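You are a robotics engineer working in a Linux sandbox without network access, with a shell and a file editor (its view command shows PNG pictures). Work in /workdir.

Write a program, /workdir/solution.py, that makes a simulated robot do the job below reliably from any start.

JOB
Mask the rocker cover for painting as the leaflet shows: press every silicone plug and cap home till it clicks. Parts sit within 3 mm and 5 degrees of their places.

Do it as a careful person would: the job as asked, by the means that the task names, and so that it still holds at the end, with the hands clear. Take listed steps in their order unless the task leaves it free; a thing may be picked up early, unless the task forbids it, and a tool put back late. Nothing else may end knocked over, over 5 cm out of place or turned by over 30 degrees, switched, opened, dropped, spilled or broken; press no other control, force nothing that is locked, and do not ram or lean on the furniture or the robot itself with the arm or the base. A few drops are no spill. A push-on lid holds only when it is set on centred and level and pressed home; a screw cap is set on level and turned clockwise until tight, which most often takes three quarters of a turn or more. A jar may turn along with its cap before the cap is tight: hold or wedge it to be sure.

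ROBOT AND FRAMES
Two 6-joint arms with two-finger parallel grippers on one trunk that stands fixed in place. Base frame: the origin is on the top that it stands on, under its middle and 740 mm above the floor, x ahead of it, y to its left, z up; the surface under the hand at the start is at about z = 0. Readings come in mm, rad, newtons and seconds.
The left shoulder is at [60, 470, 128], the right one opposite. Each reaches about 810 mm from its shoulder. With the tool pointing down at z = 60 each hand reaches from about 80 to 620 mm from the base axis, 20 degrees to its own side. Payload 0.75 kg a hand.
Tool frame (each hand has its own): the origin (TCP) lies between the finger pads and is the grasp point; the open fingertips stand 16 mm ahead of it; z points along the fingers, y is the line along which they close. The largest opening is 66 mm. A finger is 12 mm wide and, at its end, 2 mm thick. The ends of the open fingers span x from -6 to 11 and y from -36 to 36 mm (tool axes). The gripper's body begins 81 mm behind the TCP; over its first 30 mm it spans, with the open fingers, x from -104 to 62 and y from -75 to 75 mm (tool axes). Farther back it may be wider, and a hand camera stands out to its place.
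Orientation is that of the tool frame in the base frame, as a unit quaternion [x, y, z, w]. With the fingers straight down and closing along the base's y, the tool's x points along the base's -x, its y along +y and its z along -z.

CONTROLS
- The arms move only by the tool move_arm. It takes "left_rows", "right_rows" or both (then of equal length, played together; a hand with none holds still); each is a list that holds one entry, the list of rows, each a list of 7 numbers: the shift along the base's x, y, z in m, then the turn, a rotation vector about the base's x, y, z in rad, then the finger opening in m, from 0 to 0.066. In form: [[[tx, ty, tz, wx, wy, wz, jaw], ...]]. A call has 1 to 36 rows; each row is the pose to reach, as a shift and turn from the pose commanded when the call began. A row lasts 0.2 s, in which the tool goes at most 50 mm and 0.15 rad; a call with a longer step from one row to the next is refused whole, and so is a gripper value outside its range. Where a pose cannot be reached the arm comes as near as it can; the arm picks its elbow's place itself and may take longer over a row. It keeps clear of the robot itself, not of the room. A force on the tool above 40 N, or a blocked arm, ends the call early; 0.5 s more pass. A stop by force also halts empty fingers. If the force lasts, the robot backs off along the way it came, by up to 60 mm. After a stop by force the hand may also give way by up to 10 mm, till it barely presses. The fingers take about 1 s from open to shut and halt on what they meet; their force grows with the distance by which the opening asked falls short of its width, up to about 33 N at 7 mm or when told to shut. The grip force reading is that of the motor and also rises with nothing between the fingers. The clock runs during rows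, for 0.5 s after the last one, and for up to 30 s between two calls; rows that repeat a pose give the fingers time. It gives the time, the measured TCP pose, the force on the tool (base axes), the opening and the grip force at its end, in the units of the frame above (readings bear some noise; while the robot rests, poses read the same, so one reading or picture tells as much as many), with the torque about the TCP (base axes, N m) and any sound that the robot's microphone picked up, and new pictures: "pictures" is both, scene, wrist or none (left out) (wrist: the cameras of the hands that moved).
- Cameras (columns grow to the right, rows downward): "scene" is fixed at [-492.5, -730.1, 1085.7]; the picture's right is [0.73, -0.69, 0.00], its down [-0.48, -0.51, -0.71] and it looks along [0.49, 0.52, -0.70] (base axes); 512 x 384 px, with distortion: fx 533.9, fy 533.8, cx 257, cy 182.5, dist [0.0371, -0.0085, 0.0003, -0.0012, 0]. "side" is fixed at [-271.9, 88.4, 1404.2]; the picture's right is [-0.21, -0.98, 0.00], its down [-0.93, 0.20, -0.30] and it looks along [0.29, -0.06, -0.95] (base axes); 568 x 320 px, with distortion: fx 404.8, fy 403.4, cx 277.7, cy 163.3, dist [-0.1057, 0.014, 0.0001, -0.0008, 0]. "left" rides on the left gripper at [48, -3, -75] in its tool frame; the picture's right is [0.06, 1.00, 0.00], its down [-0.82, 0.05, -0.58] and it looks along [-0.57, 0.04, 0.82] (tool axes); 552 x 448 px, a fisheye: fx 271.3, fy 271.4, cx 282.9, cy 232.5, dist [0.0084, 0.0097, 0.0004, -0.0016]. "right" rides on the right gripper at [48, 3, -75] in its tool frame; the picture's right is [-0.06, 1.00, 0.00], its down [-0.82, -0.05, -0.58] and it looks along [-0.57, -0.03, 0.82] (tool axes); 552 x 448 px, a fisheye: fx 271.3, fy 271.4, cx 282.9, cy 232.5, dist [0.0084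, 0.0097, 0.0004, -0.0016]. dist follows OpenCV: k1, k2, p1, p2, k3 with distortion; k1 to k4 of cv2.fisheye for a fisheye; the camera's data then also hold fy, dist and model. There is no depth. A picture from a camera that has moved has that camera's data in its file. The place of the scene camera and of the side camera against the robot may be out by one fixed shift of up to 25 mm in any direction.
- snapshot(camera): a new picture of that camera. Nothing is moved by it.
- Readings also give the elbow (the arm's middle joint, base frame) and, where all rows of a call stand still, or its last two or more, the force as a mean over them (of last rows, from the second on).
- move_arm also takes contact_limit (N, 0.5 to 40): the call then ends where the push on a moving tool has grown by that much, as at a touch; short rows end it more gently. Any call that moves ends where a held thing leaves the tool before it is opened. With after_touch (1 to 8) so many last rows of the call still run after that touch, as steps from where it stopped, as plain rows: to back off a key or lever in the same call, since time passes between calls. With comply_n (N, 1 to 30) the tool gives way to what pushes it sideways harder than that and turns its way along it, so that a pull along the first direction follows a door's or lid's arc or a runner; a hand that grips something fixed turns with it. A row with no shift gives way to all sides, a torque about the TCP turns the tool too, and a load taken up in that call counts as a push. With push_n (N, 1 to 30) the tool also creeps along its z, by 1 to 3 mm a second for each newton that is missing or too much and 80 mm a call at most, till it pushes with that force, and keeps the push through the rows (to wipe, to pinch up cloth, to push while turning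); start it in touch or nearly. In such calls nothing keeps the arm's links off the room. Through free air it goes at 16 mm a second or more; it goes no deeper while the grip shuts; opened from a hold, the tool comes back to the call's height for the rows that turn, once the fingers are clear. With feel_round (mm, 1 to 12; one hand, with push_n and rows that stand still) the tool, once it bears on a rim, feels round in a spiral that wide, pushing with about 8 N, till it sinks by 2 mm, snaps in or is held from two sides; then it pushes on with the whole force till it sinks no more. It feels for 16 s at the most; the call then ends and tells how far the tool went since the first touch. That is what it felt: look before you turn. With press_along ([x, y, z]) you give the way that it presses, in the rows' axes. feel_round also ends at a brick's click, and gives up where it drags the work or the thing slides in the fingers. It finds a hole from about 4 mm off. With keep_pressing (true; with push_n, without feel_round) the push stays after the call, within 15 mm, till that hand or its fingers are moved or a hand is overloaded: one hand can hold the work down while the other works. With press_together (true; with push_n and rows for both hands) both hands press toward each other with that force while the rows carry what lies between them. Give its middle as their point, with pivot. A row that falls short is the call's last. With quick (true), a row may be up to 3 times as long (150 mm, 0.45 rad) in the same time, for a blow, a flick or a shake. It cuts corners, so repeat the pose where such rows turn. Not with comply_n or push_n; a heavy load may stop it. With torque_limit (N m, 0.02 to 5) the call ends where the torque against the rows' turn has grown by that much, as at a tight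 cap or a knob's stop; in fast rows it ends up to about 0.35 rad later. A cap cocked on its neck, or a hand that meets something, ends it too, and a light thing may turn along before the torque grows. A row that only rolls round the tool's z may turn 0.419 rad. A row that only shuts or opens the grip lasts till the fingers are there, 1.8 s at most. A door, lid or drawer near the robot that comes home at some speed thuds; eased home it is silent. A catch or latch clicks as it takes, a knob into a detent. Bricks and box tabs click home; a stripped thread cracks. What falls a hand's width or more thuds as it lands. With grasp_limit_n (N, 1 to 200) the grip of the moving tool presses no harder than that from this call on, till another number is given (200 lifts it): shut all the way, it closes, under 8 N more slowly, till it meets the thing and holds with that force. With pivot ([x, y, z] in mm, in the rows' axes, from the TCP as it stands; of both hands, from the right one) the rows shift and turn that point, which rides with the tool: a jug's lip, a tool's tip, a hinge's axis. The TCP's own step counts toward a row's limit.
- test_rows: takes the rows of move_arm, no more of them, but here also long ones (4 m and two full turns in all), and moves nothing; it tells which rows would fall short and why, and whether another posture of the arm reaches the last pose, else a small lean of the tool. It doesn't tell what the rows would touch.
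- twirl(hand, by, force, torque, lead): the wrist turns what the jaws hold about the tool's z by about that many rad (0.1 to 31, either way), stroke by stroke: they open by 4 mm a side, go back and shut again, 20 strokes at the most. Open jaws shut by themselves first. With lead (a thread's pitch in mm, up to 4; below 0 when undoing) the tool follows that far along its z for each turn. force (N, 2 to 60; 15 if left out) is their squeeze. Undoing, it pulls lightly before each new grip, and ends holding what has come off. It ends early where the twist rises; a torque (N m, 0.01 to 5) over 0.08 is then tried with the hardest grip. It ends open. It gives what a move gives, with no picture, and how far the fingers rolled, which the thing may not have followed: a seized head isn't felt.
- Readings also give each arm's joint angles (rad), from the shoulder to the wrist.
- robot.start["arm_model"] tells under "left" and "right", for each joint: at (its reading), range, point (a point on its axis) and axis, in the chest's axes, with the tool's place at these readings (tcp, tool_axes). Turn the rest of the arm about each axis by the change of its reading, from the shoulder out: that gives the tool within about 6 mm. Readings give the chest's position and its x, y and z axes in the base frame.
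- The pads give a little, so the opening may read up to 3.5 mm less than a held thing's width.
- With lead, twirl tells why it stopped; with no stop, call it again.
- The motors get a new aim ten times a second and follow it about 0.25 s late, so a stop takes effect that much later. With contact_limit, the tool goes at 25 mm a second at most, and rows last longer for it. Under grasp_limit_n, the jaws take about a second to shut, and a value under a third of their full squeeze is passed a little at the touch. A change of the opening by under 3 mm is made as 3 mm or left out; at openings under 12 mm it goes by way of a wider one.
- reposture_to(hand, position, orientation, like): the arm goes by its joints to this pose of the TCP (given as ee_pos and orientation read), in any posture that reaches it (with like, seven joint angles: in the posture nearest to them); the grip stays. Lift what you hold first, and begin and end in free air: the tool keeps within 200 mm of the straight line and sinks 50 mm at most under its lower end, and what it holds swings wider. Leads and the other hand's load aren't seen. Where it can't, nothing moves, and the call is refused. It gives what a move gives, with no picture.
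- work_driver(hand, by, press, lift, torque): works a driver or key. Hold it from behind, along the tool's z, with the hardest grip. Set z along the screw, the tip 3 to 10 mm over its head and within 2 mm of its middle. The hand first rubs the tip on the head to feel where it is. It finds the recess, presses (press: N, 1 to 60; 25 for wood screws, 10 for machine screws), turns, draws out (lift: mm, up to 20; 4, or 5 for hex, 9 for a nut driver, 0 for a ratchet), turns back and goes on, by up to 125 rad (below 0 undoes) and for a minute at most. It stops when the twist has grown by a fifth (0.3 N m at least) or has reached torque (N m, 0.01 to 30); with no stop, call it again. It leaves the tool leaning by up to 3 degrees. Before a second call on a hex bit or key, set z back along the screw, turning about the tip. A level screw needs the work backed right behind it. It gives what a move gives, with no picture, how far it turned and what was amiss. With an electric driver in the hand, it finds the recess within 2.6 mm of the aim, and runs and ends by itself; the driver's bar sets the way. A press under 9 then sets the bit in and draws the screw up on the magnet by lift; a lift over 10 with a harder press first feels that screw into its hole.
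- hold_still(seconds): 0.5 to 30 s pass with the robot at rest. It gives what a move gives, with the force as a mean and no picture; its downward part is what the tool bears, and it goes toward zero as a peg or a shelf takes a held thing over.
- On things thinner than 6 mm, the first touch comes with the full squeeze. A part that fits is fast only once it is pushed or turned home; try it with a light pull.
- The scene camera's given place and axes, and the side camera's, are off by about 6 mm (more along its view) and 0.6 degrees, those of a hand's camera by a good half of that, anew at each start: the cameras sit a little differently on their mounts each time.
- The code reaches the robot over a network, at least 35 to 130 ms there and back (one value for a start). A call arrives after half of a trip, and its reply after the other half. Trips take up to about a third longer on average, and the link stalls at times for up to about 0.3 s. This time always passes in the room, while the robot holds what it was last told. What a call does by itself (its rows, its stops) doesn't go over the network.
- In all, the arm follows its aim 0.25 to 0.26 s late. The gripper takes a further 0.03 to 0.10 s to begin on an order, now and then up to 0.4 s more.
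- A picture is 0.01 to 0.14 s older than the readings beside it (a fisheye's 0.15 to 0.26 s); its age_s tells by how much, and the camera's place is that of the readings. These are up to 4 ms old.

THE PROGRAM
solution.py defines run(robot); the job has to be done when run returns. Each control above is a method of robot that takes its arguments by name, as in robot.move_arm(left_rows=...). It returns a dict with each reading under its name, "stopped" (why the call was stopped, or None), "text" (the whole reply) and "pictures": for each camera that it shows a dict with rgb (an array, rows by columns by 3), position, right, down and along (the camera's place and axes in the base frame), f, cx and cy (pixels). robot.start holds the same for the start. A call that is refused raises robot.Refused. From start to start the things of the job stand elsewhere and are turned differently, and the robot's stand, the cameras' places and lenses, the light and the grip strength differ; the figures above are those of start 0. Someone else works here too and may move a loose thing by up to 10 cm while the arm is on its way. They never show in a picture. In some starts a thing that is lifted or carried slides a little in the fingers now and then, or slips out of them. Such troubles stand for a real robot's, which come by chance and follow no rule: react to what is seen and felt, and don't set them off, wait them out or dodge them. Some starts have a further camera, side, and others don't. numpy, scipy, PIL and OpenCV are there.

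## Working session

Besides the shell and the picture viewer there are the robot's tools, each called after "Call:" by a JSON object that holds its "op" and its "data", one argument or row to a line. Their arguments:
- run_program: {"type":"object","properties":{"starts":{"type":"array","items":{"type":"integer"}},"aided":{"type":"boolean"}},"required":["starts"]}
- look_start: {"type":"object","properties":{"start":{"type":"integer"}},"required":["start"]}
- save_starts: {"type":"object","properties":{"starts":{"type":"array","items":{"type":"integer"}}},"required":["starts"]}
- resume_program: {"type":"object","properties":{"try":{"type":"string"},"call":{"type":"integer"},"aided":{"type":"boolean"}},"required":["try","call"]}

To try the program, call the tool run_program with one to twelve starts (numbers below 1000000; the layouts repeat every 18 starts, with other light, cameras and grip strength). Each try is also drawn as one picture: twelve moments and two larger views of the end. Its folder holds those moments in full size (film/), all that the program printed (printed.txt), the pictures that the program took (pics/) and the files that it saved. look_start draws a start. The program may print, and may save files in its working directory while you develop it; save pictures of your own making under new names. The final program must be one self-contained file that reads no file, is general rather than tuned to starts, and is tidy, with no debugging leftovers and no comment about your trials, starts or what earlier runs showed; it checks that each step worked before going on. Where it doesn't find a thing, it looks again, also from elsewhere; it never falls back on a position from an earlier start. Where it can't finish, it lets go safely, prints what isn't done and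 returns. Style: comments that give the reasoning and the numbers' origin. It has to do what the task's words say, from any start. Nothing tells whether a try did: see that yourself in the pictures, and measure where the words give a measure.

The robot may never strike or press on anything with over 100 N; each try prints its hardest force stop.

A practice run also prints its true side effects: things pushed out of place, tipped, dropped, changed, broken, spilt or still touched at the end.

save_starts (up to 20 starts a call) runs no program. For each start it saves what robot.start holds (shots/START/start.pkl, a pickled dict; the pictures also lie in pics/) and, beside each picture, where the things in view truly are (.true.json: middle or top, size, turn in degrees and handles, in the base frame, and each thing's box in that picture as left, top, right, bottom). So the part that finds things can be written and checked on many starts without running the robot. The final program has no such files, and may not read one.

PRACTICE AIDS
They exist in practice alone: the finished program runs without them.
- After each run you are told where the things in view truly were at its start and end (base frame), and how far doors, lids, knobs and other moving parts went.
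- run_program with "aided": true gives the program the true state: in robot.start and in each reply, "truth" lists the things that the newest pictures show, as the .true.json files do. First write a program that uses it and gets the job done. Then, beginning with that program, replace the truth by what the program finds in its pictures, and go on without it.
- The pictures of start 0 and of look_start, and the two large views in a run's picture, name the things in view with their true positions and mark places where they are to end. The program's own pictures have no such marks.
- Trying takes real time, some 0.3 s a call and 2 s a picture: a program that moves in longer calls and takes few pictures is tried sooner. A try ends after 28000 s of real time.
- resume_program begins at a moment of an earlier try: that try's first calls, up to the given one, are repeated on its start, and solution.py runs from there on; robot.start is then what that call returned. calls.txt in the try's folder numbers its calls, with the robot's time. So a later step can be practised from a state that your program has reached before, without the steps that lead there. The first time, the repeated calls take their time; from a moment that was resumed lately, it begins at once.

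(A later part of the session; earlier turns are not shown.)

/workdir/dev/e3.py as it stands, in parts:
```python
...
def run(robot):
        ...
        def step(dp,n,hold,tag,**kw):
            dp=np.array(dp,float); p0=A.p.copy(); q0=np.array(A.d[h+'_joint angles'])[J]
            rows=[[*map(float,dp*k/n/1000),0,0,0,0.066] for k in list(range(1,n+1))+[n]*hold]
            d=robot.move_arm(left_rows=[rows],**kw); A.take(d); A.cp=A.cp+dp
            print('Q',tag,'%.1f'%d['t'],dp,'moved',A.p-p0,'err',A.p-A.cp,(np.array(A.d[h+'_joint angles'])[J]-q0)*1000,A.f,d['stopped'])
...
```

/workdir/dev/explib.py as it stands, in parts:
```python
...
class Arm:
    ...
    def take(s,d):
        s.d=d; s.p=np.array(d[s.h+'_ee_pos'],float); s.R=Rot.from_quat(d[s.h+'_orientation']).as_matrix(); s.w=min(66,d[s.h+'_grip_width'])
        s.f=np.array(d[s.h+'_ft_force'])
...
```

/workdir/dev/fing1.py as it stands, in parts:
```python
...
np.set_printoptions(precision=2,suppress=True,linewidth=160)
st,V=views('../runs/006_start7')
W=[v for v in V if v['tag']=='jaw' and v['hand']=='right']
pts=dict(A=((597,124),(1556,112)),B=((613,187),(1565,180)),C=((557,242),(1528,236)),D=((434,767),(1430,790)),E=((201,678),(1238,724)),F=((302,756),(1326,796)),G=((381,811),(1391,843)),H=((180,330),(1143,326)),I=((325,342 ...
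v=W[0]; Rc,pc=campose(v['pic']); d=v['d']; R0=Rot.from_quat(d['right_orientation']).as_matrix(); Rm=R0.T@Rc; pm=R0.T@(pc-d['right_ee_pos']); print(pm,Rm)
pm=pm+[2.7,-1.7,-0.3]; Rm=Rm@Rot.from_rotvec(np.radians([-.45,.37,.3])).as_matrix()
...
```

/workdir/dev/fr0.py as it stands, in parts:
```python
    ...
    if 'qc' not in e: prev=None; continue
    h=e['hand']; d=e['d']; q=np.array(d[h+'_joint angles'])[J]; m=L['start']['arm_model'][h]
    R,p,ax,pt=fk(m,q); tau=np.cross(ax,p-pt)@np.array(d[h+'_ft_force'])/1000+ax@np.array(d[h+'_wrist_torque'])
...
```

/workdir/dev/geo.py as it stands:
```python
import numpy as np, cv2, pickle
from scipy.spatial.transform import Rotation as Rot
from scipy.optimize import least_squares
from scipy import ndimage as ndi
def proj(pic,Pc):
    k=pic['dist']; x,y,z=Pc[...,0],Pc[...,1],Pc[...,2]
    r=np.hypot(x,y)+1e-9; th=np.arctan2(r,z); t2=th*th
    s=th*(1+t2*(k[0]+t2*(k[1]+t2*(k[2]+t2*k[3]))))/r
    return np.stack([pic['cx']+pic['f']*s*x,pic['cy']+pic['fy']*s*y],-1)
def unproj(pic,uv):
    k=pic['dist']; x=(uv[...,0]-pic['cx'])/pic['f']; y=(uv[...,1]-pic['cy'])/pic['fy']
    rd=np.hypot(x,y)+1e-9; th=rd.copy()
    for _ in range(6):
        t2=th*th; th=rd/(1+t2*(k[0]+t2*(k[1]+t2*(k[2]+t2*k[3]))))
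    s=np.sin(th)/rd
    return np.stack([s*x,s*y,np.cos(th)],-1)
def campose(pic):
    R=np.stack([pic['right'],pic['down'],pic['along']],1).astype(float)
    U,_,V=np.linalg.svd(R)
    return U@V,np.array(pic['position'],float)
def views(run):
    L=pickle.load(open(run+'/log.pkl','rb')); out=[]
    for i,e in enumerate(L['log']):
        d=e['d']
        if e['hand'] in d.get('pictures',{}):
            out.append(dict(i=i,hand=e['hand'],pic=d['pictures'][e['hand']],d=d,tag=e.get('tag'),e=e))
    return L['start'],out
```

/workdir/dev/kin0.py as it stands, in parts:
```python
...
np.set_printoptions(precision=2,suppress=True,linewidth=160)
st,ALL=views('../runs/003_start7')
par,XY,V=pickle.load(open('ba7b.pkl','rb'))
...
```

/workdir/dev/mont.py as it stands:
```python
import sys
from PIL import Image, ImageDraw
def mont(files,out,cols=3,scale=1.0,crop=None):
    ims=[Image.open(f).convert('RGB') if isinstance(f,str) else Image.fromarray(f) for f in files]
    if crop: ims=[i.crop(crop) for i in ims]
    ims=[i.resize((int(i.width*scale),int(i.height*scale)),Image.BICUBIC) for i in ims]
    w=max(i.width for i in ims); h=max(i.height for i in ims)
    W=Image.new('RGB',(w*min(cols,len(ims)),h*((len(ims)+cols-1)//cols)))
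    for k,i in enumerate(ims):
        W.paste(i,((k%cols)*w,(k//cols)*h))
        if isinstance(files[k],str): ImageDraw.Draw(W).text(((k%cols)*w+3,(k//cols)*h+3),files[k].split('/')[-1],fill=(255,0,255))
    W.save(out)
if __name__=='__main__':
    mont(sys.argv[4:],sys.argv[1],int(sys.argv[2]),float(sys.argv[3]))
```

```bash
cd /workdir/dev; cat > fing2.py <<'EOF'
# bundle-adjust the three outline edges of a finger over many cameras
from geo import *
np.set_printoptions(precision=2,suppress=True,linewidth=160)
st,V=views('../runs/006_start7')
sets=[]
for h in ('left','right'):
    sets.append((h,[(v['pic'],v['d']) for v in V if v['tag']=='jaw' and v['hand']==h and v['d'][h+'_grip_width']>5]))
for i in range(18):
    if i==7: continue
    d=pickle.load(open(f'../shots/{i}/start.pkl','rb'))
    for h in ('left','right'): sets.append((h,[(d['pictures'][h],d)]))
def mount(h,pic,d):
    Rc,pc=campose(pic); R0=Rot.from_quat(d[h+'_orientation']).as_matrix(); return R0.T@Rc,R0.T@(pc-d[h+'_ee_pos'])
M=[]
for h,l in sets:
    a=[mount(h,*x) for x in l]; M.append((Rot.from_matrix([x[0] for x in a]).mean().as_matrix(),np.mean([x[1] for x in a],0)))
for (h,l),m in zip(sets[:12],M): print(h,m[1],Rot.from_matrix(m[0]).as_rotvec()*57.3,l[0][0]['f'],l[0][0]['cx'])
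F0=np.array([[7,1.,17],[15.6,26.4,-33],[7,0,17],[-3.4,0,17],[-3.4,0,17],[-26.5,6.5,-51]])
def pts(F,w):
    P=[];T=[]
    for s in (1,-1):
        for k,t in ((0,np.linspace(.08,.7,10)),(2,np.linspace(.2,.8,5)),(4,np.linspace(.05,.85,14))):
            P.append((F[k]+t[:,None]*(F[k+1]-F[k])+[0,w/2,0])*[1,s,1]); T.append(np.tile((F[k+1]-F[k])*[1,s,1]*s*(-1 if k==0 else 1),(len(t),1)))
    return np.concatenate(P),np.concatenate(T)
X=np.zeros((len(sets),6)); F=F0.copy()
def cam(k,x): return M[k][0]@Rot.from_rotvec(x[:3]/57.3).as_matrix(),M[k][1]+x[3:]
for w in (20,14,8,4,2,2):
    obs=[]
    for k,(h,l) in enumerate(sets):
        R,p=cam(k,X[k])
        for pic,d in l:
            g=cv2.GaussianBlur(pic['rgb'].astype(np.float32).mean(2),(0,0),0.7); wd=d[h+'_grip_width']
            P,T=pts(F,wd); uv=proj(pic,(P-p)@R); t=proj(pic,(P+.001*T-p)@R)-uv; n=np.c_[-t[:,1],t[:,0]]; n/=np.linalg.norm(n,axis=1,keepdims=True)
            s=np.arange(-w-1,w+1.01,0.5); Q=(uv[:,None]+n[:,None]*s[None,:,None]).astype(np.float32); pr=cv2.remap(g,Q[...,0],Q[...,1],cv2.INTER_CUBIC)
            G=pr[:,2:]-pr[:,:-2]; j=G[:,1:-1].argmax(1)+1; r=np.arange(len(j)); a,b,c=G[r,j-1],G[r,j],G[r,j+1]; off=s[j+1]+0.5*np.clip((a-c)/(2*(a-2*b+c)-1e-6),-1,1)
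            obs.append((k,pic,wd,uv+n*off[:,None],n,b>12))
    def res(x):
        F=x[:18].reshape(6,3); X=x[18:].reshape(-1,6); r=[]
        for k,pic,wd,q,n,ok in obs:
            R,p=cam(k,X[k]); r.append(((proj(pic,(pts(F,wd)[0]-p)@R)-q)*n).sum(1)*ok)
        return np.concatenate(r+[(X/[.3,.3,.3,2,2,2]).ravel()*0.3,(F-F0).ravel()*(0.1 if w<8 else 10)])
    x=np.r_[F.ravel(),X.ravel()]
    for _ in range(3):
        r=res(x); no=len(obs)*58; Jm=np.zeros((len(r),len(x)))
        for j in range(18): e=np.zeros(len(x)); e[j]=1e-3; Jm[:,j]=(res(x+e)-r)/1e-3
        own=np.r_[np.repeat([o[0] for o in obs],58),np.repeat(np.arange(len(sets)),6)]
        for j in range(6):
            e=np.zeros(len(x)); e[18+j::6]=1e-3; c=(res(x+e)-r)/1e-3; Jm[np.arange(len(own)),18+6*own+j]=c[:len(own)]
        W=1/(1+(r/(0.2*w))**2); W[no:]=1; x-=np.linalg.solve(Jm.T@(Jm*W[:,None]),Jm.T@(W*r))
    F=x[:18].reshape(6,3); X=x[18:].reshape(-1,6); print(w,np.median(np.abs(r[:no][r[:no]!=0])),np.mean(r[:no]!=0))
print(F); print(X[:12]); print(X.mean(0),X.std(0))
for h in ('left','right'):
    T=np.array([np.r_[cam(k,X[k])[1],Rot.from_matrix(cam(k,X[k])[0]).as_rotvec()*57.3] for k in range(len(sets)) if sets[k][0]==h]); print(h,T.mean(0),T.std(0))
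print(np.median(r[:no].reshape(-1,58),0))
EOF
python3 fing2.py
```

```text
left [ 48.22  -3.25 -75.02] [-28.   -26.43  83.61] 271.3 282.9
right [ 47.1    3.31 -73.91] [-26.82 -28.56  90.24] 271.3 282.9
left [ 48.6   -2.35 -75.23] [-28.09 -26.63  83.67] 271.3 282.9
right [ 48.03   1.74 -73.83] [-26.8  -28.61  90.34] 271.3 282.9
left [ 47.65  -2.55 -75.33] [-27.99 -26.51  83.6 ] 271.3 282.9
right [ 48.74   3.06 -73.32] [-26.76 -28.52  90.23] 271.3 282.9
left [ 47.85  -3.2  -75.33] [-27.97 -26.33  83.63] 271.3 282.9
right [ 47.13   3.66 -73.56] [-26.81 -28.49  90.15] 271.3 282.9
left [ 47.5   -2.9  -75.35] [-28.13 -26.41  83.56] 271.3 282.9
right [ 49.08   3.16 -73.54] [-26.94 -28.59  90.1 ] 271.3 282.9
left [ 47.59  -3.04 -74.86] [-28.05 -26.42  83.64] 271.3 282.9
right [ 48.28   3.55 -73.75] [-26.71 -28.61  90.21] 271.3 282.9
20 0.1651886345469525 0.9662668665667167
14 0.12029724291163058 0.974512743628186
8 0.10670736914796097 0.9737631184407796
4 0.08191659484568403 0.9733883058470765
2 0.07540196768778203 0.9715142428785607
2 0.07833410892085259 0.9718890554722639
[[  7.73   1.87  17.44]
 [ 17.88  24.18 -33.58]
 [  7.08   0.05  17.55]
 [ -3.21  -0.1   17.16]
 [ -2.26   0.01  16.81]
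 [-27.     6.91 -50.84]]
[[-0.28 -0.03 -0.36 -0.97 -1.28  1.98]
 [-0.08  0.16  0.39  3.01 -1.88 -0.47]
 [ 0.1   0.03  0.03  4.39 -0.38 -3.55]
 [-0.13 -0.13  0.18  0.83  2.47 -0.1 ]
 [-0.14 -0.03  0.57  2.34 -4.47 -2.76]
 [ 0.09 -0.11 -0.21 -2.82  0.47 -1.24]
 [-0.44  0.29 -0.3  -4.63 -2.88  7.03]
 [-0.22  0.    0.1  -1.63 -1.69  0.86]
 [ 0.1   0.22  0.02  0.53 -0.26 -0.23]
 [ 0.2   0.03  0.1  -2.84  4.62 -2.35]
 [ 0.11  0.38  0.09 -2.64  3.29  6.56]
 [ 0.07 -0.03  0.37 -0.93 -0.73 -3.82]]
[-0.01  0.04  0.05 -0.05 -0.37 -0.01] [0.23 0.23 0.26 2.52 2.35 2.49]
left [ 48.24  -3.49 -74.43 -28.18 -26.29  83.58] [2.34 2.52 2.9  0.22 0.2  0.27]
right [ 47.63   2.96 -74.3  -26.8  -28.64  90.32] [2.54 1.95 1.81 0.22 0.17 0.22]
[ 0.   -0.01 -0.01 -0.   -0.01  0.01 -0.02 -0.01 -0.01 -0.01  0.01  0.01 -0.   -0.05  0.04 -0.   -0.02  0.02 -0.04  0.    0.   -0.01 -0.02 -0.    0.    0.02
 -0.02  0.    0.02  0.02 -0.01 -0.    0.01  0.03  0.01 -0.01  0.02  0.01 -0.01  0.01 -0.02 -0.01 -0.04  0.04 -0.01  0.04  0.01  0.03  0.   -0.01 -0.   -0.02
 -0.02 -0.02  0.01  0.01 -0.    0.  ]
```

```bash
mkdir -p /workdir/src; cd /workdir/src; cat > a_base.py <<'EOF'
import itertools
from dataclasses import dataclass

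import cv2
import numpy as np
from scipy.spatial.transform import Rotation

# ---------------------------------------------------------------------------
# The things of the job.  Lengths are in mm.  All places are given in the
# cover's frame: origin under its middle on the bench, x away from the robot,
# y to the left (toward the filler neck), z up.  The sizes were measured in
# calibrated close pictures.
# ---------------------------------------------------------------------------
UP = np.array([0.0, 0.0, 1.0])


@dataclass(frozen=True)
class Kind:
    """A sort of part, and the places on the cover that take it."""
    name: str
    cap: bool          # a cap goes over a pin, a plug into a bore
    length: float
    r_tip: float       # radius of the end that goes first
    r_top: float       # radius of the end that is pressed on
    chamfer: float     # of that top end
    tint: tuple        # weights of R, G, B that set its colour off from the bench
    r_fit: float       # radius of the bore or of the pin
    r_boss: float      # radius of the boss round the bore, or of the pad under the pin
    z_boss: float      # height of that boss or pad
    z_mouth: float     # height at which part and place meet: the bore's rim, the pin's end
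    z_home: float      # height of the part's tip once it is home
    places: tuple


YELLOW = Kind("yellow filler plug", False, 32, 14.0, 18.5, 0.5, (0.3, 0.8, -1.5),
              16.0, 20.5, 55.5, 55.5, 41.0, ((-44, 120),))
RED = Kind("red well plug", False, 32, 10.0, 14.5, 0.5, (1.0, -1.6, 0.2),
           12.0, 16.5, 55.3, 55.3, 41.0, ((0, 80), (0, 0), (0, -80)))
BLUE = Kind("blue thread plug", False, 30, 3.8, 8.0, 0.5, (-1.0, -0.3, 1.1),
            5.4, 10.0, 54.4, 54.4, 43.0, ((0, -132), (-48, -120), (-48, -40), (-48, 40)))
ORANGE = Kind("orange stub cap", True, 26, 9.0, 9.0, 1.5, (1.2, -0.4, -1.6),
              5.55, 10.1, 46.4, 67.0, 46.4, ((48, -85), (48, -130)))
GREEN = Kind("green stud cap", True, 24, 6.0, 6.0, 1.2, (-1.1, 1.5, -0.4),
             2.75, 7.1, 46.4, 64.0, 46.4, ((50, 122), (4, 134), (48, 45), (48, -35)))
KINDS = (YELLOW, RED, BLUE, ORANGE, GREEN)      # the order of the leaflet's steps 2 to 6
PLACES = [(kind, xy) for kind in KINDS for xy in kind.places]
FLANGE = np.array([86.0, 170.0, 4.5])           # half width, half length, height
DECK = np.array([73.0, 157.0, 44.0])            # the same of the cover's raised body
BOARD_TOP = 12.0


# ---------------------------------------------------------------------------
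# Small geometry
# ---------------------------------------------------------------------------
def unit(v):
    return v / (np.linalg.norm(v, axis=-1, keepdims=True) + 1e-12)


def turn(rotvec):
    return Rotation.from_rotvec(rotvec).as_matrix()


def turn_between(R_to, R_from):
    """Rotation vector, in the outer frame, that takes R_from to R_to."""
    return Rotation.from_matrix(R_to @ np.swapaxes(R_from, -1, -2)).as_rotvec()


def about(axis, angle):
    """Rotations by the given angles about the x (0), y (1) or z (2) axis."""
    c, s = np.cos(angle), np.sin(angle)
    i, j = (axis + 1) % 3, (axis + 2) % 3
    R = np.zeros(np.shape(angle) + (3, 3))
    R[..., axis, axis] = 1
    R[..., i, i] = R[..., j, j] = c
    R[..., j, i], R[..., i, j] = s, -s
    return R


def apply(R, v):
    return np.einsum("...ij,...j->...i", R, v)


def across(axis):
    """Two unit vectors square to the axis and to each other."""
    u = unit(np.cross(axis, np.eye(3)[np.argmin(np.abs(axis))]))
    return u, np.cross(axis, u)


def hand_axes(heading, lean):
    """Tool axes of a hand whose camera looks toward `heading`.  With no lean the
    fingers point straight down; a positive lean swings them toward the heading,
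    which lowers the camera, and a negative one lowers the bracket opposite."""
    return about(2, heading) @ about(1, np.pi - lean)


def gauss_newton(residual, x, steps, delta=1e-4):
    """Least squares.  `residual` gives (values, their robust scales); a value
    beyond its scale counts ever less.  Returns x and its information matrix."""
    x = np.array(x, float)
    for _ in range(steps):
        r, scale = residual(x)
        jac = np.stack([(residual(x + e)[0] - r) / delta for e in np.eye(len(x)) * delta], 1)
        w = 1 / (1 + (r / scale) ** 2)
        info = jac.T @ (jac * w[:, None])
        x -= np.linalg.solve(info + 1e-9 * np.eye(len(x)), jac.T @ (w * r))
    return x, info


def with_prior(values, scale, prior):
    """Joins measured residuals and prior ones, which are never discounted."""
    return (np.r_[values, prior],
            np.r_[np.broadcast_to(scale, len(values)), np.full(len(prior), np.inf)])


EOF
cat > b_kin.py <<'EOF'
# ---------------------------------------------------------------------------
# Kinematics and their calibration
# ---------------------------------------------------------------------------
JOINTS = [0, 1, 3, 4, 5, 6]        # of the seven readings, the third is no joint
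JOINT_AXES = (2, 1, 1, 2, 1, 2)    # with the arm straight up: z, y, y, z, y, z


class Linkage:
    """One arm as its motors read it, in the robot's base frame.  The angles are
    signed so that both arms have the same formulas."""

    def __init__(self, model, chest):
        R, t, axes, points = np.eye(3), np.array(chest, float), [], []
        for j in JOINTS:                                   # unwind the model to all zeros
            axis, point = unit(np.array(model["axis"][j])), np.array(model["point"][j])
            axes.append(R @ axis)
            points.append(R @ point + t)
            back = turn(-model["at"][j] * axis)
            t, R = t + R @ (point - back @ point), R @ back
        self.sign = np.sign([a[k] for a, k in zip(axes, JOINT_AXES)])
        self.limits = np.sort(np.array(model["range"])[JOINTS] * self.sign[:, None], 1)
        self.shoulder = points[1]
        self.upper = (points[2] - points[1]) * [1, 0, 1]
        self.fore = points[4][2] - points[2][2]
        self.hand = (R @ model["tcp"] + t)[2] - points[4][2]

    def chain(self, th):
        """Tool axes, TCP, and each joint's axis and a point on it."""
        R, axes, frames = np.eye(3), [], []
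        for j, k in enumerate(JOINT_AXES):
            R = R @ about(k, th[..., j])
            axes.append(R[..., k])
            frames.append(R)
        shoulder = np.broadcast_to(self.shoulder, axes[0].shape)
        elbow = shoulder + frames[1] @ self.upper
        wrist = elbow + frames[2][..., 2] * self.fore
        points = [shoulder, shoulder, elbow, wrist, wrist, wrist]
        return R, wrist + R[..., 2] * self.hand, np.stack(axes, -2), np.stack(points, -2)

    def pose(self, th):
        return self.chain(th)[:2]

    def jacobian(self, th, point=(0, 0, 0)):
        """Shift (mm) of a point of the tool, and the tool's turn, per radian of each joint."""
        R, p, axes, points = self.chain(th)
        return np.r_[np.cross(axes, p + R @ np.array(point, float) - points).T, axes.T]

    def angles(self, R, p):
        """Joint angles for a pose, elbow up and wrist bent down; NaN beyond reach."""
        w = p - R[..., 2] * self.hand - self.shoulder
        upper, crank = np.linalg.norm(self.upper), np.arctan2(self.upper[0], self.upper[2])
        out = np.hypot(w[..., 0], w[..., 1])
        cos = (out ** 2 + w[..., 2] ** 2 - upper ** 2 - self.fore ** 2) / (2 * upper * self.fore)
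        bend = np.arccos(np.where(np.abs(cos) < 1, cos, np.nan))
        th0 = np.arctan2(w[..., 1], w[..., 0])
        th1 = (np.arctan2(out, w[..., 2]) - crank
               - np.arctan2(self.fore * np.sin(bend), upper + self.fore * np.cos(bend)))
        th2 = bend + crank
        W = np.swapaxes(about(2, th0) @ about(1, th1 + th2), -1, -2) @ R
        return np.stack([th0, th1, th2, np.arctan2(W[..., 1, 2], W[..., 0, 2]),
                         np.arccos(np.clip(W[..., 2, 2], -1, 1)),
                         np.arctan2(W[..., 2, 1], -W[..., 2, 0])], -1)

    def weight_torque(self, th):
        """Torque of the arm's own weight at each joint, N m, from rough link masses."""
        R, p, axes, points = self.chain(th)
        shoulder, elbow, wrist = points[..., 1, :], points[..., 2, :], points[..., 4, :]
        masses = ((0.8, 0.25 * shoulder + 0.75 * elbow, 2), (1.1, 0.5 * (elbow + wrist), 3),
                  (1.0, p + R @ np.array([-15.0, 0, -120]), 6))
        torque = np.zeros(th.shape)
        for kg, centre, joints in masses:
            moment = np.cross(centre[..., None, :] - points, -9.81e-3 * kg * UP)
            torque[..., :joints] += (moment * axes).sum(-1)[..., :joints]
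        return torque


class Calibration:
    """Where the tool truly is, in the cover's frame, for given joint readings.

    The readings are degrees off, but in an orderly way: each joint has a zero
    error and bends under weight, and the arm's foot stands somewhere relative to
    the cover.  Every picture that shows the cover refines these numbers."""

    # Prior spreads: zero errors (rad), bending (rad per N m), the foot's turn (rad)
    # and shift (mm), and what the fingers' outline leaves open of the camera's mount.
    SPREAD = np.r_[[0.05] * 6, 1e-6, 0.002, 0.004, 0.015, 0.015, 1e-6,
                   0.008, 0.008, 0.2, 200, 200, 4, [0.003] * 3, [0.3] * 3]
    # What this model cannot explain in one picture (play in the gears): rad, mm.
    SLACK = np.r_[[0.003] * 3, [0.6] * 3]

    def __init__(self, linkage):
        self.linkage = linkage
        self.x = np.zeros(len(self.SPREAD))
        self.mount = None          # the camera's axes and place in the tool frame
        self.sightings = []

    def tool(self, th, x=None):
        x = (self.x if x is None else x) * self.SPREAD
        R, p = self.linkage.pose(th + x[:6] + x[6:12] * self.linkage.weight_torque(th))
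        foot = turn(x[12:15])
        return foot @ R, (p - self.linkage.shoulder) @ foot.T + self.linkage.shoulder + x[15:18]

    def camera_in_tool(self, x=None):
        x = (self.x if x is None else x) * self.SPREAD
        return turn(x[18:21]) @ self.mount[0], self.mount[1] + x[21:24]

    def camera(self, th, x=None):
        (R, p), (Rm, pm) = self.tool(th, x), self.camera_in_tool(x)
        return R @ Rm, p + R @ pm

    def angles(self, R, p):
        """The joint readings at which the tool is truly at this pose."""
        x = self.x * self.SPREAD
        foot, shoulder = turn(x[12:15]), self.linkage.shoulder
        th = self.linkage.angles(foot.T @ R, (p - x[15:18] - shoulder) @ foot + shoulder) - x[:6]
        return th - x[6:12] * self.linkage.weight_torque(th)

    def add(self, th, R, p, covariance):
        whiten = np.linalg.cholesky(np.linalg.inv(covariance + np.diag(self.SLACK ** 2))).T
        self.sightings.append((th, R, p, whiten))
        th, R, p, whiten = map(np.array, zip(*self.sightings))

        def residual(x):
            Rc, pc = self.camera(th, x)
            return with_prior(apply(whiten, np.c_[turn_between(Rc, R), pc - p]).ravel(), 4.0, x)

        if len(self.sightings) == 1:       # the first one tells where the cover is at all
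            self.x[15:17] += (p[0] - self.camera(th[0])[1])[:2] / self.SPREAD[15:17]
        self.x = gauss_newton(residual, self.x, 8 if len(th) < 8 else 2)[0]


EOF
cat > c_view.py <<'EOF'
# ---------------------------------------------------------------------------
# Pictures of the hand cameras
# ---------------------------------------------------------------------------
# One finger in the tool frame, with y counted outward from its tip's inner face.
# The three sharp edges of its outline, each with the dark side on its right:
FINGER_EDGES = np.array([[[16.9, 21.9, -28.5], [8.4, 3.4, 13.9]],
                         [[5.0, 0.0, 17.5], [-1.2, -0.1, 17.2]],
                         [[-3.5, 0.4, 13.4], [-23.3, 5.9, -40.7]]])
# Its two convex pieces, the wedge and the knuckle behind it:
FINGER_PIECES = (np.array([[7.4, 0, 17.6], [-3.3, 0, 17.3], [7.7, 1.9, 17.5], [18, 24.2, -33.6],
                           [16, 6.8, -35], [-27, 6.9, -51], [-27, 8, -57], [10, 30, -57]]),
                 np.array([[16, 6.8, -35], [18, 24.2, -33.6], [24, 6.6, -42], [27, 7, -50],
                           [27, 24, -44], [28, 24, -54], [18, 8, -66], [18, 26, -66],
                           [-20, 7, -56], [-20, 7, -72]]))
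GREY, WARM = (1 / 3, 1 / 3, 1 / 3), (1.0, 1.0, -2.0)


def both_fingers(points, jaw):
    shifted = points + [0, jaw / 2, 0]
    return shifted, shifted * [1, -1, 1]


class View:
    """A fisheye picture with the pose (R, p) from which it was taken."""

    def __init__(self, picture, th, jaw):
        self.rgb = picture["rgb"]
        self.focal = np.array([picture["f"], picture["fy"]])
        self.centre = np.array([picture["cx"], picture["cy"]])
        self.dist = np.r_[np.array(picture["dist"])[::-1], 1.0]
        self.th, self.jaw = th, jaw
        self.R, self.p = np.eye(3), np.zeros(3)
        self.hidden = np.zeros(self.rgb.shape[:2], np.uint8)
        self.smooth = cv2.GaussianBlur(self.rgb.astype(np.float32), (0, 0), 0.7)

    def project(self, points, R=None, p=None):
        c = (points - (self.p if p is None else p)) @ (self.R if R is None else R)
        r = np.hypot(c[..., 0], c[..., 1]) + 1e-9
        angle = np.arctan2(r, c[..., 2])
        bent = angle * np.polyval(self.dist, angle ** 2)
        return self.centre + self.focal * c[..., :2] * (bent / r)[..., None]

    def rays(self, pixels):
        xy = (pixels - self.centre) / self.focal
        bent = np.linalg.norm(xy, axis=-1) + 1e-9
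        angle = bent
        for _ in range(5):
            angle = bent / np.polyval(self.dist, angle ** 2)
        c = np.concatenate([xy * (np.sin(angle) / bent)[..., None], np.cos(angle)[..., None]], -1)
        return c @ self.R.T

    def on_plane(self, pixels, z):
        rays = self.rays(pixels)
        return self.p + rays * ((z - self.p[2]) / np.minimum(rays[..., 2], -1e-3))[..., None]

    def sample(self, image, pixels, outside=0):
        at = pixels.astype(np.float32)
        flat = at.ndim == 2
        at = at[:, None] if flat else at
        how = cv2.INTER_NEAREST if image.dtype == np.uint8 else cv2.INTER_CUBIC
        values = cv2.remap(image, at[..., 0], at[..., 1], how, borderValue=outside)
        return values[:, 0] if flat else values

    def paint(self, mask, points, R=None, p=None):
        """Fills the outline of a convex body; its edges are cut up, as the lens bends them."""
        a, b = np.triu_indices(len(points), 1)
        t = np.linspace(0, 1, 5)[:, None, None]
        pixels = self.project((points[a] * t + points[b] * (1 - t)).reshape(-1, 3), R, p)
        cv2.fillConvexPoly(mask, cv2.convexHull(np.round(pixels).astype(np.int32)), 1)

    def hide_fingers(self, mount):
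        rows, cols = np.indices(self.hidden.shape)
        mask = (np.hypot(cols - self.centre[0], rows - self.centre[1]) > 295).astype(np.uint8)
        for piece in FINGER_PIECES:
            for finger in both_fingers(piece, self.jaw):
                self.paint(mask, finger, *mount)
        self.hidden = cv2.dilate(mask, np.ones((3, 3), np.uint8))

    def edge_normals(self, points, outward, along, R=None, p=None):
        """Pixels of points on edges, and unit normals that point to the edges' outer side."""
        pixels = self.project(points, R, p)
        t = self.project(points + 0.01 * along, R, p) - pixels
        normals = unit(np.c_[-t[:, 1], t[:, 0]])
        side = ((self.project(points + 0.01 * outward, R, p) - pixels) * normals).sum(1)
        return pixels, normals * np.where(side < 0, -1, 1)[:, None]

    def find_edges(self, pixels, normals, tints, reach):
        """Along each normal, where the tinted picture falls most steeply (to a
        fraction of a pixel), and by how much per pixel: zero if hidden or absent."""
        s = np.arange(-reach - 1, reach + 1.01, 0.5)
        line = pixels[:, None] + normals[:, None] * s[:, None]
        profile = (self.sample(self.smooth, line) * np.asarray(tints)[..., None, :]).sum(-1)
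        fall = profile[:, :-2] - profile[:, 2:]
        k = (fall[:, 1:-1] * (1 - 0.3 * (s[2:-2] / reach) ** 2)).argmax(1) + 1
        i = np.arange(len(k))
        a, b, c = fall[i, k - 1], fall[i, k], fall[i, k + 1]
        offset = s[k + 1] + 0.5 * np.clip((a - c) / (2 * (a - 2 * b + c) - 1e-6), -1, 1)
        covered = self.sample(self.hidden, line, 1) * (np.abs(s - offset[:, None]) <= 1.5)
        seen = ~covered.any(1) & (b >= 0.97 * np.maximum(a, c))
        return pixels + normals * offset[:, None], np.where(seen, np.maximum(b, 0), 0)

    def best_shift(self, pixels, normals, tints, reach):
        """The common shift of all these edges that fits the picture best."""
        steps = np.arange(-reach, reach + 0.1, 1.5)
        shifts = np.stack(np.meshgrid(steps, steps), -1).reshape(-1, 2)
        at = pixels[:, None] + shifts
        fall = self.sample(self.smooth, at - normals[:, None]) - self.sample(self.smooth, at + normals[:, None])
        fall = (fall * np.asarray(tints)[..., None, :]).sum(-1) * (1 - self.sample(self.hidden, at, 1))
        score = np.tanh(fall / 25).sum(0) * (1 - 0.15 * (shifts ** 2).sum(1) / reach ** 2)
        return shifts[score.argmax()]


def fit_mount(views, R, p):
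    """The camera's true pose in the tool frame, from the outline of the fingers,
    starting at the stated pose, which is some 3 mm and 0.3 degrees off."""
    t = np.linspace(0, 1, 12)[:, None, None]
    points = (FINGER_EDGES[:, 0] * t + FINGER_EDGES[:, 1] * (1 - t)).reshape(-1, 3)
    along = np.tile(FINGER_EDGES[:, 1] - FINGER_EDGES[:, 0], (12, 1))
    outward = np.tile([[1.0, 0.5, 0.5], [0, -1, 1], [-1, -1, 0]], (12, 1))
    along, outward = (np.r_[v, v * [1, -1, 1]] for v in (along, outward))
    spread = np.r_[[0.004] * 3, [3.0] * 3]
    x = np.zeros(6)
    for reach in (26, 16, 8, 4, 2):
        found = []
        for view in views:
            edge = np.concatenate(both_fingers(points, view.jaw))
            pixels, normals = view.edge_normals(edge, outward, along, turn(x[:3]) @ R, p + x[3:])
            target, strength = view.find_edges(pixels, normals, -np.array(GREY), reach)
            found.append((view, edge, target, normals * (strength > 10)[:, None]))

        def residual(x):
            off = [((v.project(e, turn(x[:3]) @ R, p + x[3:]) - t) * n).sum(1) for v, e, t, n in found]
            return with_prior(np.concatenate(off), 0.25 * reach, x / spread)

        x = gauss_newton(residual, x, 3, 1e-5)[0]
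    return turn(x[:3]) @ R, p + x[3:]


EOF
cat > d_cover.py <<'EOF'
# ---------------------------------------------------------------------------
# Finding the cover, and so the camera's own true pose
# ---------------------------------------------------------------------------
def dark_bores(view):
    """Outlines of dark ellipses that have a bright, colourless rim."""
    grey = view.smooth.mean(2)
    found = []
    for level in range(30, 200, 10):
        contours = cv2.findContours((grey < level).astype(np.uint8), cv2.RETR_LIST, cv2.CHAIN_APPROX_NONE)[0]
        for contour in contours:
            if not 12 <= len(contour) < 400 or cv2.contourArea(contour, True) > 0:
                continue
            centre, (a, b), _ = cv2.fitEllipse(contour)
            if not (a > 0.3 * b and abs(cv2.contourArea(contour) / (np.pi * a * b / 4 + 1e-6) - 1) < 0.08):
                continue
            outline = contour[:, 0].astype(float)
            out = unit(outline - centre)
            rim = view.sample(view.smooth, outline + out * max(2, 0.08 * b))
            contrast = np.percentile(rim.mean(1), 20) / (view.sample(grey, outline - 1.5 * out).mean() + 5)
            if contrast > 1.3 and rim[:, 0].mean() < 1.3 * rim[:, 2].mean():
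                found.append((contrast, np.array(centre), outline + 0.5 * out))
    kept = []
    for _, centre, outline in sorted(found, key=lambda f: -f[0]):
        if all(np.linalg.norm(centre - c) > len(o) / 12 + 3 for c, o in kept):
            kept.append((centre, outline))
    return [outline for _, outline in kept]


def search_cover(view):
    """Matches the pattern of the open bores, wherever the cover lies.  Only the
    view's height and tilt must be roughly right.  Sets its pose; says if it could."""
    bores = [(kind, xy) for kind, xy in PLACES if not kind.cap]
    model = np.array([complex(*xy) for _, xy in bores])
    centres, radii = [], []
    for outline in dark_bores(view):
        if view.rays(outline)[:, 2].max() < -0.25:
            flat = view.on_plane(outline, 55.0)
            centres.append((flat.max(0) + flat.min(0)) / 2)
            radii.append(np.linalg.norm(flat - centres[-1], axis=1).mean())
    if len(centres) < 5:
        return False
    centres = np.array(centres)
    seen = centres[:, 0] + 1j * centres[:, 1]
    alike = np.abs(np.log(np.array(radii)[:, None] / [kind.r_fit for kind, _ in bores])) < 0.4
    best, pairs = 0, []
    for (i, a), (j, b) in itertools.combinations(np.argwhere(alike), 2):
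        if i == j or a == b:
            continue
        similarity = (seen[i] - seen[j]) / (model[a] - model[b])
        if abs(np.log(abs(similarity))) < 0.25:
            miss = np.abs(seen[:, None] - seen[i] - similarity * (model - model[a])) + 1e3 * ~alike
            score = np.maximum(0, 1 - miss.min(0) / 18).sum()
            if score > best:
                best, angle = score, np.angle(similarity)
                pairs = [(miss[:, m].argmin(), m) for m in range(len(model)) if miss[:, m].min() < 18]
    if len(pairs) < 5:
        return False
    i, m = np.array(pairs).T
    points = np.c_[model[m].real, model[m].imag, np.full(len(m), 55.0)]
    pixels = view.project(centres[i])
    R = about(2, -angle) @ view.R
    p = about(2, -angle) @ (view.p - centres[i].mean(0)) + points.mean(0)

    def residual(x):
        off = view.project(points, turn(x[:3]) @ R, p + x[3:]) - pixels
        return with_prior(off.ravel(), 2.0, x / np.r_[[0.1] * 3, [30] * 3])

    x = gauss_newton(residual, np.zeros(6), 10, 1e-5)[0]
    if (np.abs(residual(x)[0][:-6]).reshape(-1, 2).max(1) < 1.5).sum() < 5:
        return False
    view.R, view.p = turn(x[:3]) @ R, p + x[3:]
    return True


def cover_edges(eye, filled):
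    """Points on the cover's edges that can be seen from `eye`, each with its outward
    and along directions and the tint that falls across it.  `filled` holds the
    places that have a part on them."""
    edges, posts = [], []

    def add(points, outward, along, tint):
        edges.append(np.broadcast_arrays(points, outward, along, np.array(tint, float)))

    def ring(centre, radius, count, tint):
        a = np.arange(count) * 2 * np.pi / count
        out = np.c_[np.cos(a), np.sin(a), 0 * a]
        add(centre + radius * out, out, np.cross(UP, out), tint)

    for kind, xy in PLACES:
        foot = np.r_[xy, 0.0]
        count = 24 if kind.r_boss > 12 else 12
        ring(foot + kind.z_boss * UP, kind.r_boss, count, GREY)
        posts.append((*xy, kind.r_boss - 0.5, kind.z_boss - 0.5))
        if (kind, xy) in filled:
            posts.append((*xy, kind.r_top + 1.5, kind.z_home + kind.length + 4))
        elif not kind.cap:
            ring(foot + kind.z_boss * UP, kind.r_fit, count, -np.array(GREY))
        else:
            toward = (eye - foot) * [1, 1, 0]
            facing = np.arctan2(toward[1], toward[0])
            graze = np.arccos(min(1, kind.r_fit / np.linalg.norm(toward)))
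            heights = np.linspace(kind.z_boss + 4, kind.z_mouth - 3, 4)[:, None]
            for a in (facing - graze, facing + graze):
                out = np.array([np.cos(a), np.sin(a), 0])
                add(foot + kind.r_fit * out + heights * UP, out, UP, WARM)
            posts.append((*xy, kind.r_fit - 0.5, kind.z_mouth))
    for axis, side in itertools.product((0, 1), (-1, 1)):
        out, along = side * np.eye(3)[axis], np.eye(3)[1 - axis]
        if eye @ out > DECK[axis]:                      # else the body may hide the flange
            t = np.linspace(-1, 1, 12)[:, None] * (FLANGE[1 - axis] - 25)
            z = FLANGE[2] if eye @ out < FLANGE[axis] else 0.0
            add(out * FLANGE[axis] + t * along + z * UP, out, along, -0.6 * np.array(WARM))
    points, outward, along, tints = (np.concatenate(e) for e in zip(*edges))

    posts, sight = np.array(posts), eye - points
    offset = posts[None, :, :2] - points[:, None, :2]
    t = (offset * sight[:, None, :2]).sum(-1) / ((sight[:, :2] ** 2).sum(-1)[:, None] + 1e-9)
    t_top = (posts[:, 3] - points[:, 2:]) / np.maximum(sight[:, 2:], 1e-6)
    gap = np.linalg.norm(offset - np.clip(t, 0, np.clip(t_top, 0, 1))[..., None] * sight[:, None, :2], axis=-1)
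    seen = ~((gap < posts[:, 2]) & (t_top > 0)).any(1)
    seen &= (unit(sight)[:, 2] > 0.2) | (along[:, 2] > 0.5)      # no rims seen edge on
    return points[seen], outward[seen], along[seen], tints[seen]


def track_cover(view, filled, spread=(0.012, 2.5), reach=12):
    """Corrects the view's pose by the cover's edges.  `spread` tells how far off
    (rad, mm) it may be.  Returns the covariance of what the edges alone tell, or
    None, leaving the pose as it was, if too few of them fit."""
    points, outward, along, tints = cover_edges(view.p, filled)
    pixels, normals = view.edge_normals(points, outward, along)
    use = (view.sample(view.hidden, pixels, 1) == 0) if len(points) else []
    if np.sum(use) < 30:
        return None
    points, outward, along, tints = points[use], outward[use], along[use], tints[use]
    shift = view.best_shift(pixels[use], normals[use], tints, reach)
    R, p, x = view.R, view.p, np.zeros(6)
    spread = np.repeat(spread, 3)
    noise = 0.6                          # pixels; neighbouring points err together, so more than seen
    for search in (4, 3, 2, 2):
        pixels, normals = view.edge_normals(points, outward, along, turn(x[:3]) @ R, p + x[3:])
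        target, strength = view.find_edges(pixels + shift, normals, tints, search)
        weight = np.where(strength > 4, np.minimum(1, strength / 12), 0) / noise
        shift = 0

        def residual(x):
            off = ((view.project(points, turn(x[:3]) @ R, p + x[3:]) - target) * normals).sum(1)
            return with_prior(off * weight, 0.25 * search / noise, x / spread)

        x, info = gauss_newton(residual, x, 3, 1e-5)
    fitting = (weight > 0) & (np.abs(residual(x)[0][:-6]) < 0.7 * weight)
    view.cover_fit = (int(fitting.sum()), len(points))
    if fitting.sum() < max(25, 0.5 * len(points)):
        return None
    view.R, view.p = turn(x[:3]) @ R, p + x[3:]
    return np.linalg.inv(info - np.diag(0.99 / spread ** 2))


EOF
cat > ../dev/lib.py <<'EOF'
import glob,pickle,sys
for _f in sorted(glob.glob('/workdir/src/[a-y]_*.py')): exec(compile(open(_f).read(),_f,'exec'))
np.set_printoptions(precision=2,suppress=True,linewidth=170)
from mont import mont
EOF
cd ../dev; cat > t1.py <<'EOF'
from lib import *
import geo,time
st,V=geo.views('../runs/003_start7')
for h in ('left','right'):
    lk=Linkage(st['arm_model'][h],st['chest position']); cal=Calibration(lk); print(lk.sign,lk.upper,lk.fore,lk.hand,lk.limits.T)
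    vs=[]
    for v in V:
        if v['hand']!=h: continue
        d=v['d']; R=Rotation.from_quat(d[h+'_orientation']).as_matrix(); p=np.array(d[h+'_ee_pos']); th=lk.angles(R,p)
        assert np.abs(th-np.array(d[h+'_joint angles'])[JOINTS]*lk.sign).max()<0.02,(th,d[h+'_joint angles'])
        w=View(v['pic'],th,d[h+'_grip_width']); w.i=v['i']; vs.append(w)
        Rc,pc=geo.campose(v['pic']); m=(R.T@Rc,R.T@(pc-p))
    cal.mount=fit_mount(vs[:3],*m); print('mount',cal.mount[1]-m[1],turn_between(cal.mount[0],m[0])*57.3)
    for w in vs[1:]:
        t0=time.time(); w.hide_fingers(cal.mount); w.R,w.p=R0,p0=cal.camera(w.th)
        if len(cal.sightings)<3:
            if not search_cover(w): print(w.i,'no search'); continue
        cov=track_cover(w,set())
        if cov is None: print(w.i,'lost',getattr(w,'cover_fit',0)); continue
        cal.add(w.th,w.R,w.p,cov); R1,p1=cal.camera(w.th)
        print(w.i,w.cover_fit,'pre',turn_between(w.R,R0)*57.3,w.p-p0,'post',turn_between(w.R,R1)*57.3,w.p-p1,'sd',np.sqrt(np.diag(cov))*np.repeat([57.3,1],3),'%.2f'%(time.time()-t0))
    x=cal.x*cal.SPREAD; print('off',x[:6]*57.3,'flex',x[6:12]*57.3,'foot',x[12:15]*57.3,x[15:18],'mount',x[18:21]*57.3,x[21:])
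EOF
python3 t1.py
```

```text
[-1.  1.  1. -1.  1. -1.] [ 59.61  -0.   300.06] 299.9840776275539 199.70925355257532 [[-3.05 -1.82  0.03 -3.05 -1.83 -3.05]
 [ 3.05  1.22  3.11  3.05  2.2   3.05]]Traceback (most recent call last):
  File "/workdir/dev/t1.py", line 10, in <module>
    assert np.abs(th-np.array(d[h+'_joint angles'])[JOINTS]*lk.sign).max()<0.02,(th,d[h+'_joint angles'])
           ^^^^^^^^^^^^^^^^^^^^^^^^^^^^^^^^^^^^^^^^^^^^^^^^^^^^^^^^^^^^^^^^^^^^
AssertionError: (array([-1.19,  1.01,  0.3 ,  0.01,  1.89,  0.37]), [1.192, 1.037, 0.0, 0.241, -0.01, 1.925, -0.37])
```

```bash
cd /workdir; ls; ls src dev runs; wc -l src/*.py dev/*.py
```

```text
dev
pics
runs
shots
solution.py
src
start0
v
dev:
ba0.py
ba1.py
ba2.py
ba7.pkl
ba7b.pkl
cov0.py
e1.py
e2.py
e3.py
e4.py
explib.py
fing0.py
fing1.py
fing2.py
fr0.py
geo.py
kin0.py
kin1.py
lib.py
mont.py
t1.py
v7.pkl

runs:
002_start7
003_start7
004_start7
005_start7
006_start7

src:
a_base.py
b_kin.py
c_view.py
d_cover.py
  114 src/a_base.py
  131 src/b_kin.py
  138 src/c_view.py
  157 src/d_cover.py
   34 dev/ba0.py
   88 dev/ba1.py
   92 dev/ba2.py
   62 dev/cov0.py
   27 dev/e1.py
   42 dev/e2.py
   41 dev/e3.py
   31 dev/e4.py
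   34 dev/explib.py
   13 dev/fing0.py
   12 dev/fing1.py
   54 dev/fing2.py
   14 dev/fr0.py
   27 dev/geo.py
   28 dev/kin0.py
   22 dev/kin1.py
    4 dev/lib.py
   14 dev/mont.py
   22 dev/t1.py
 1201 total
```

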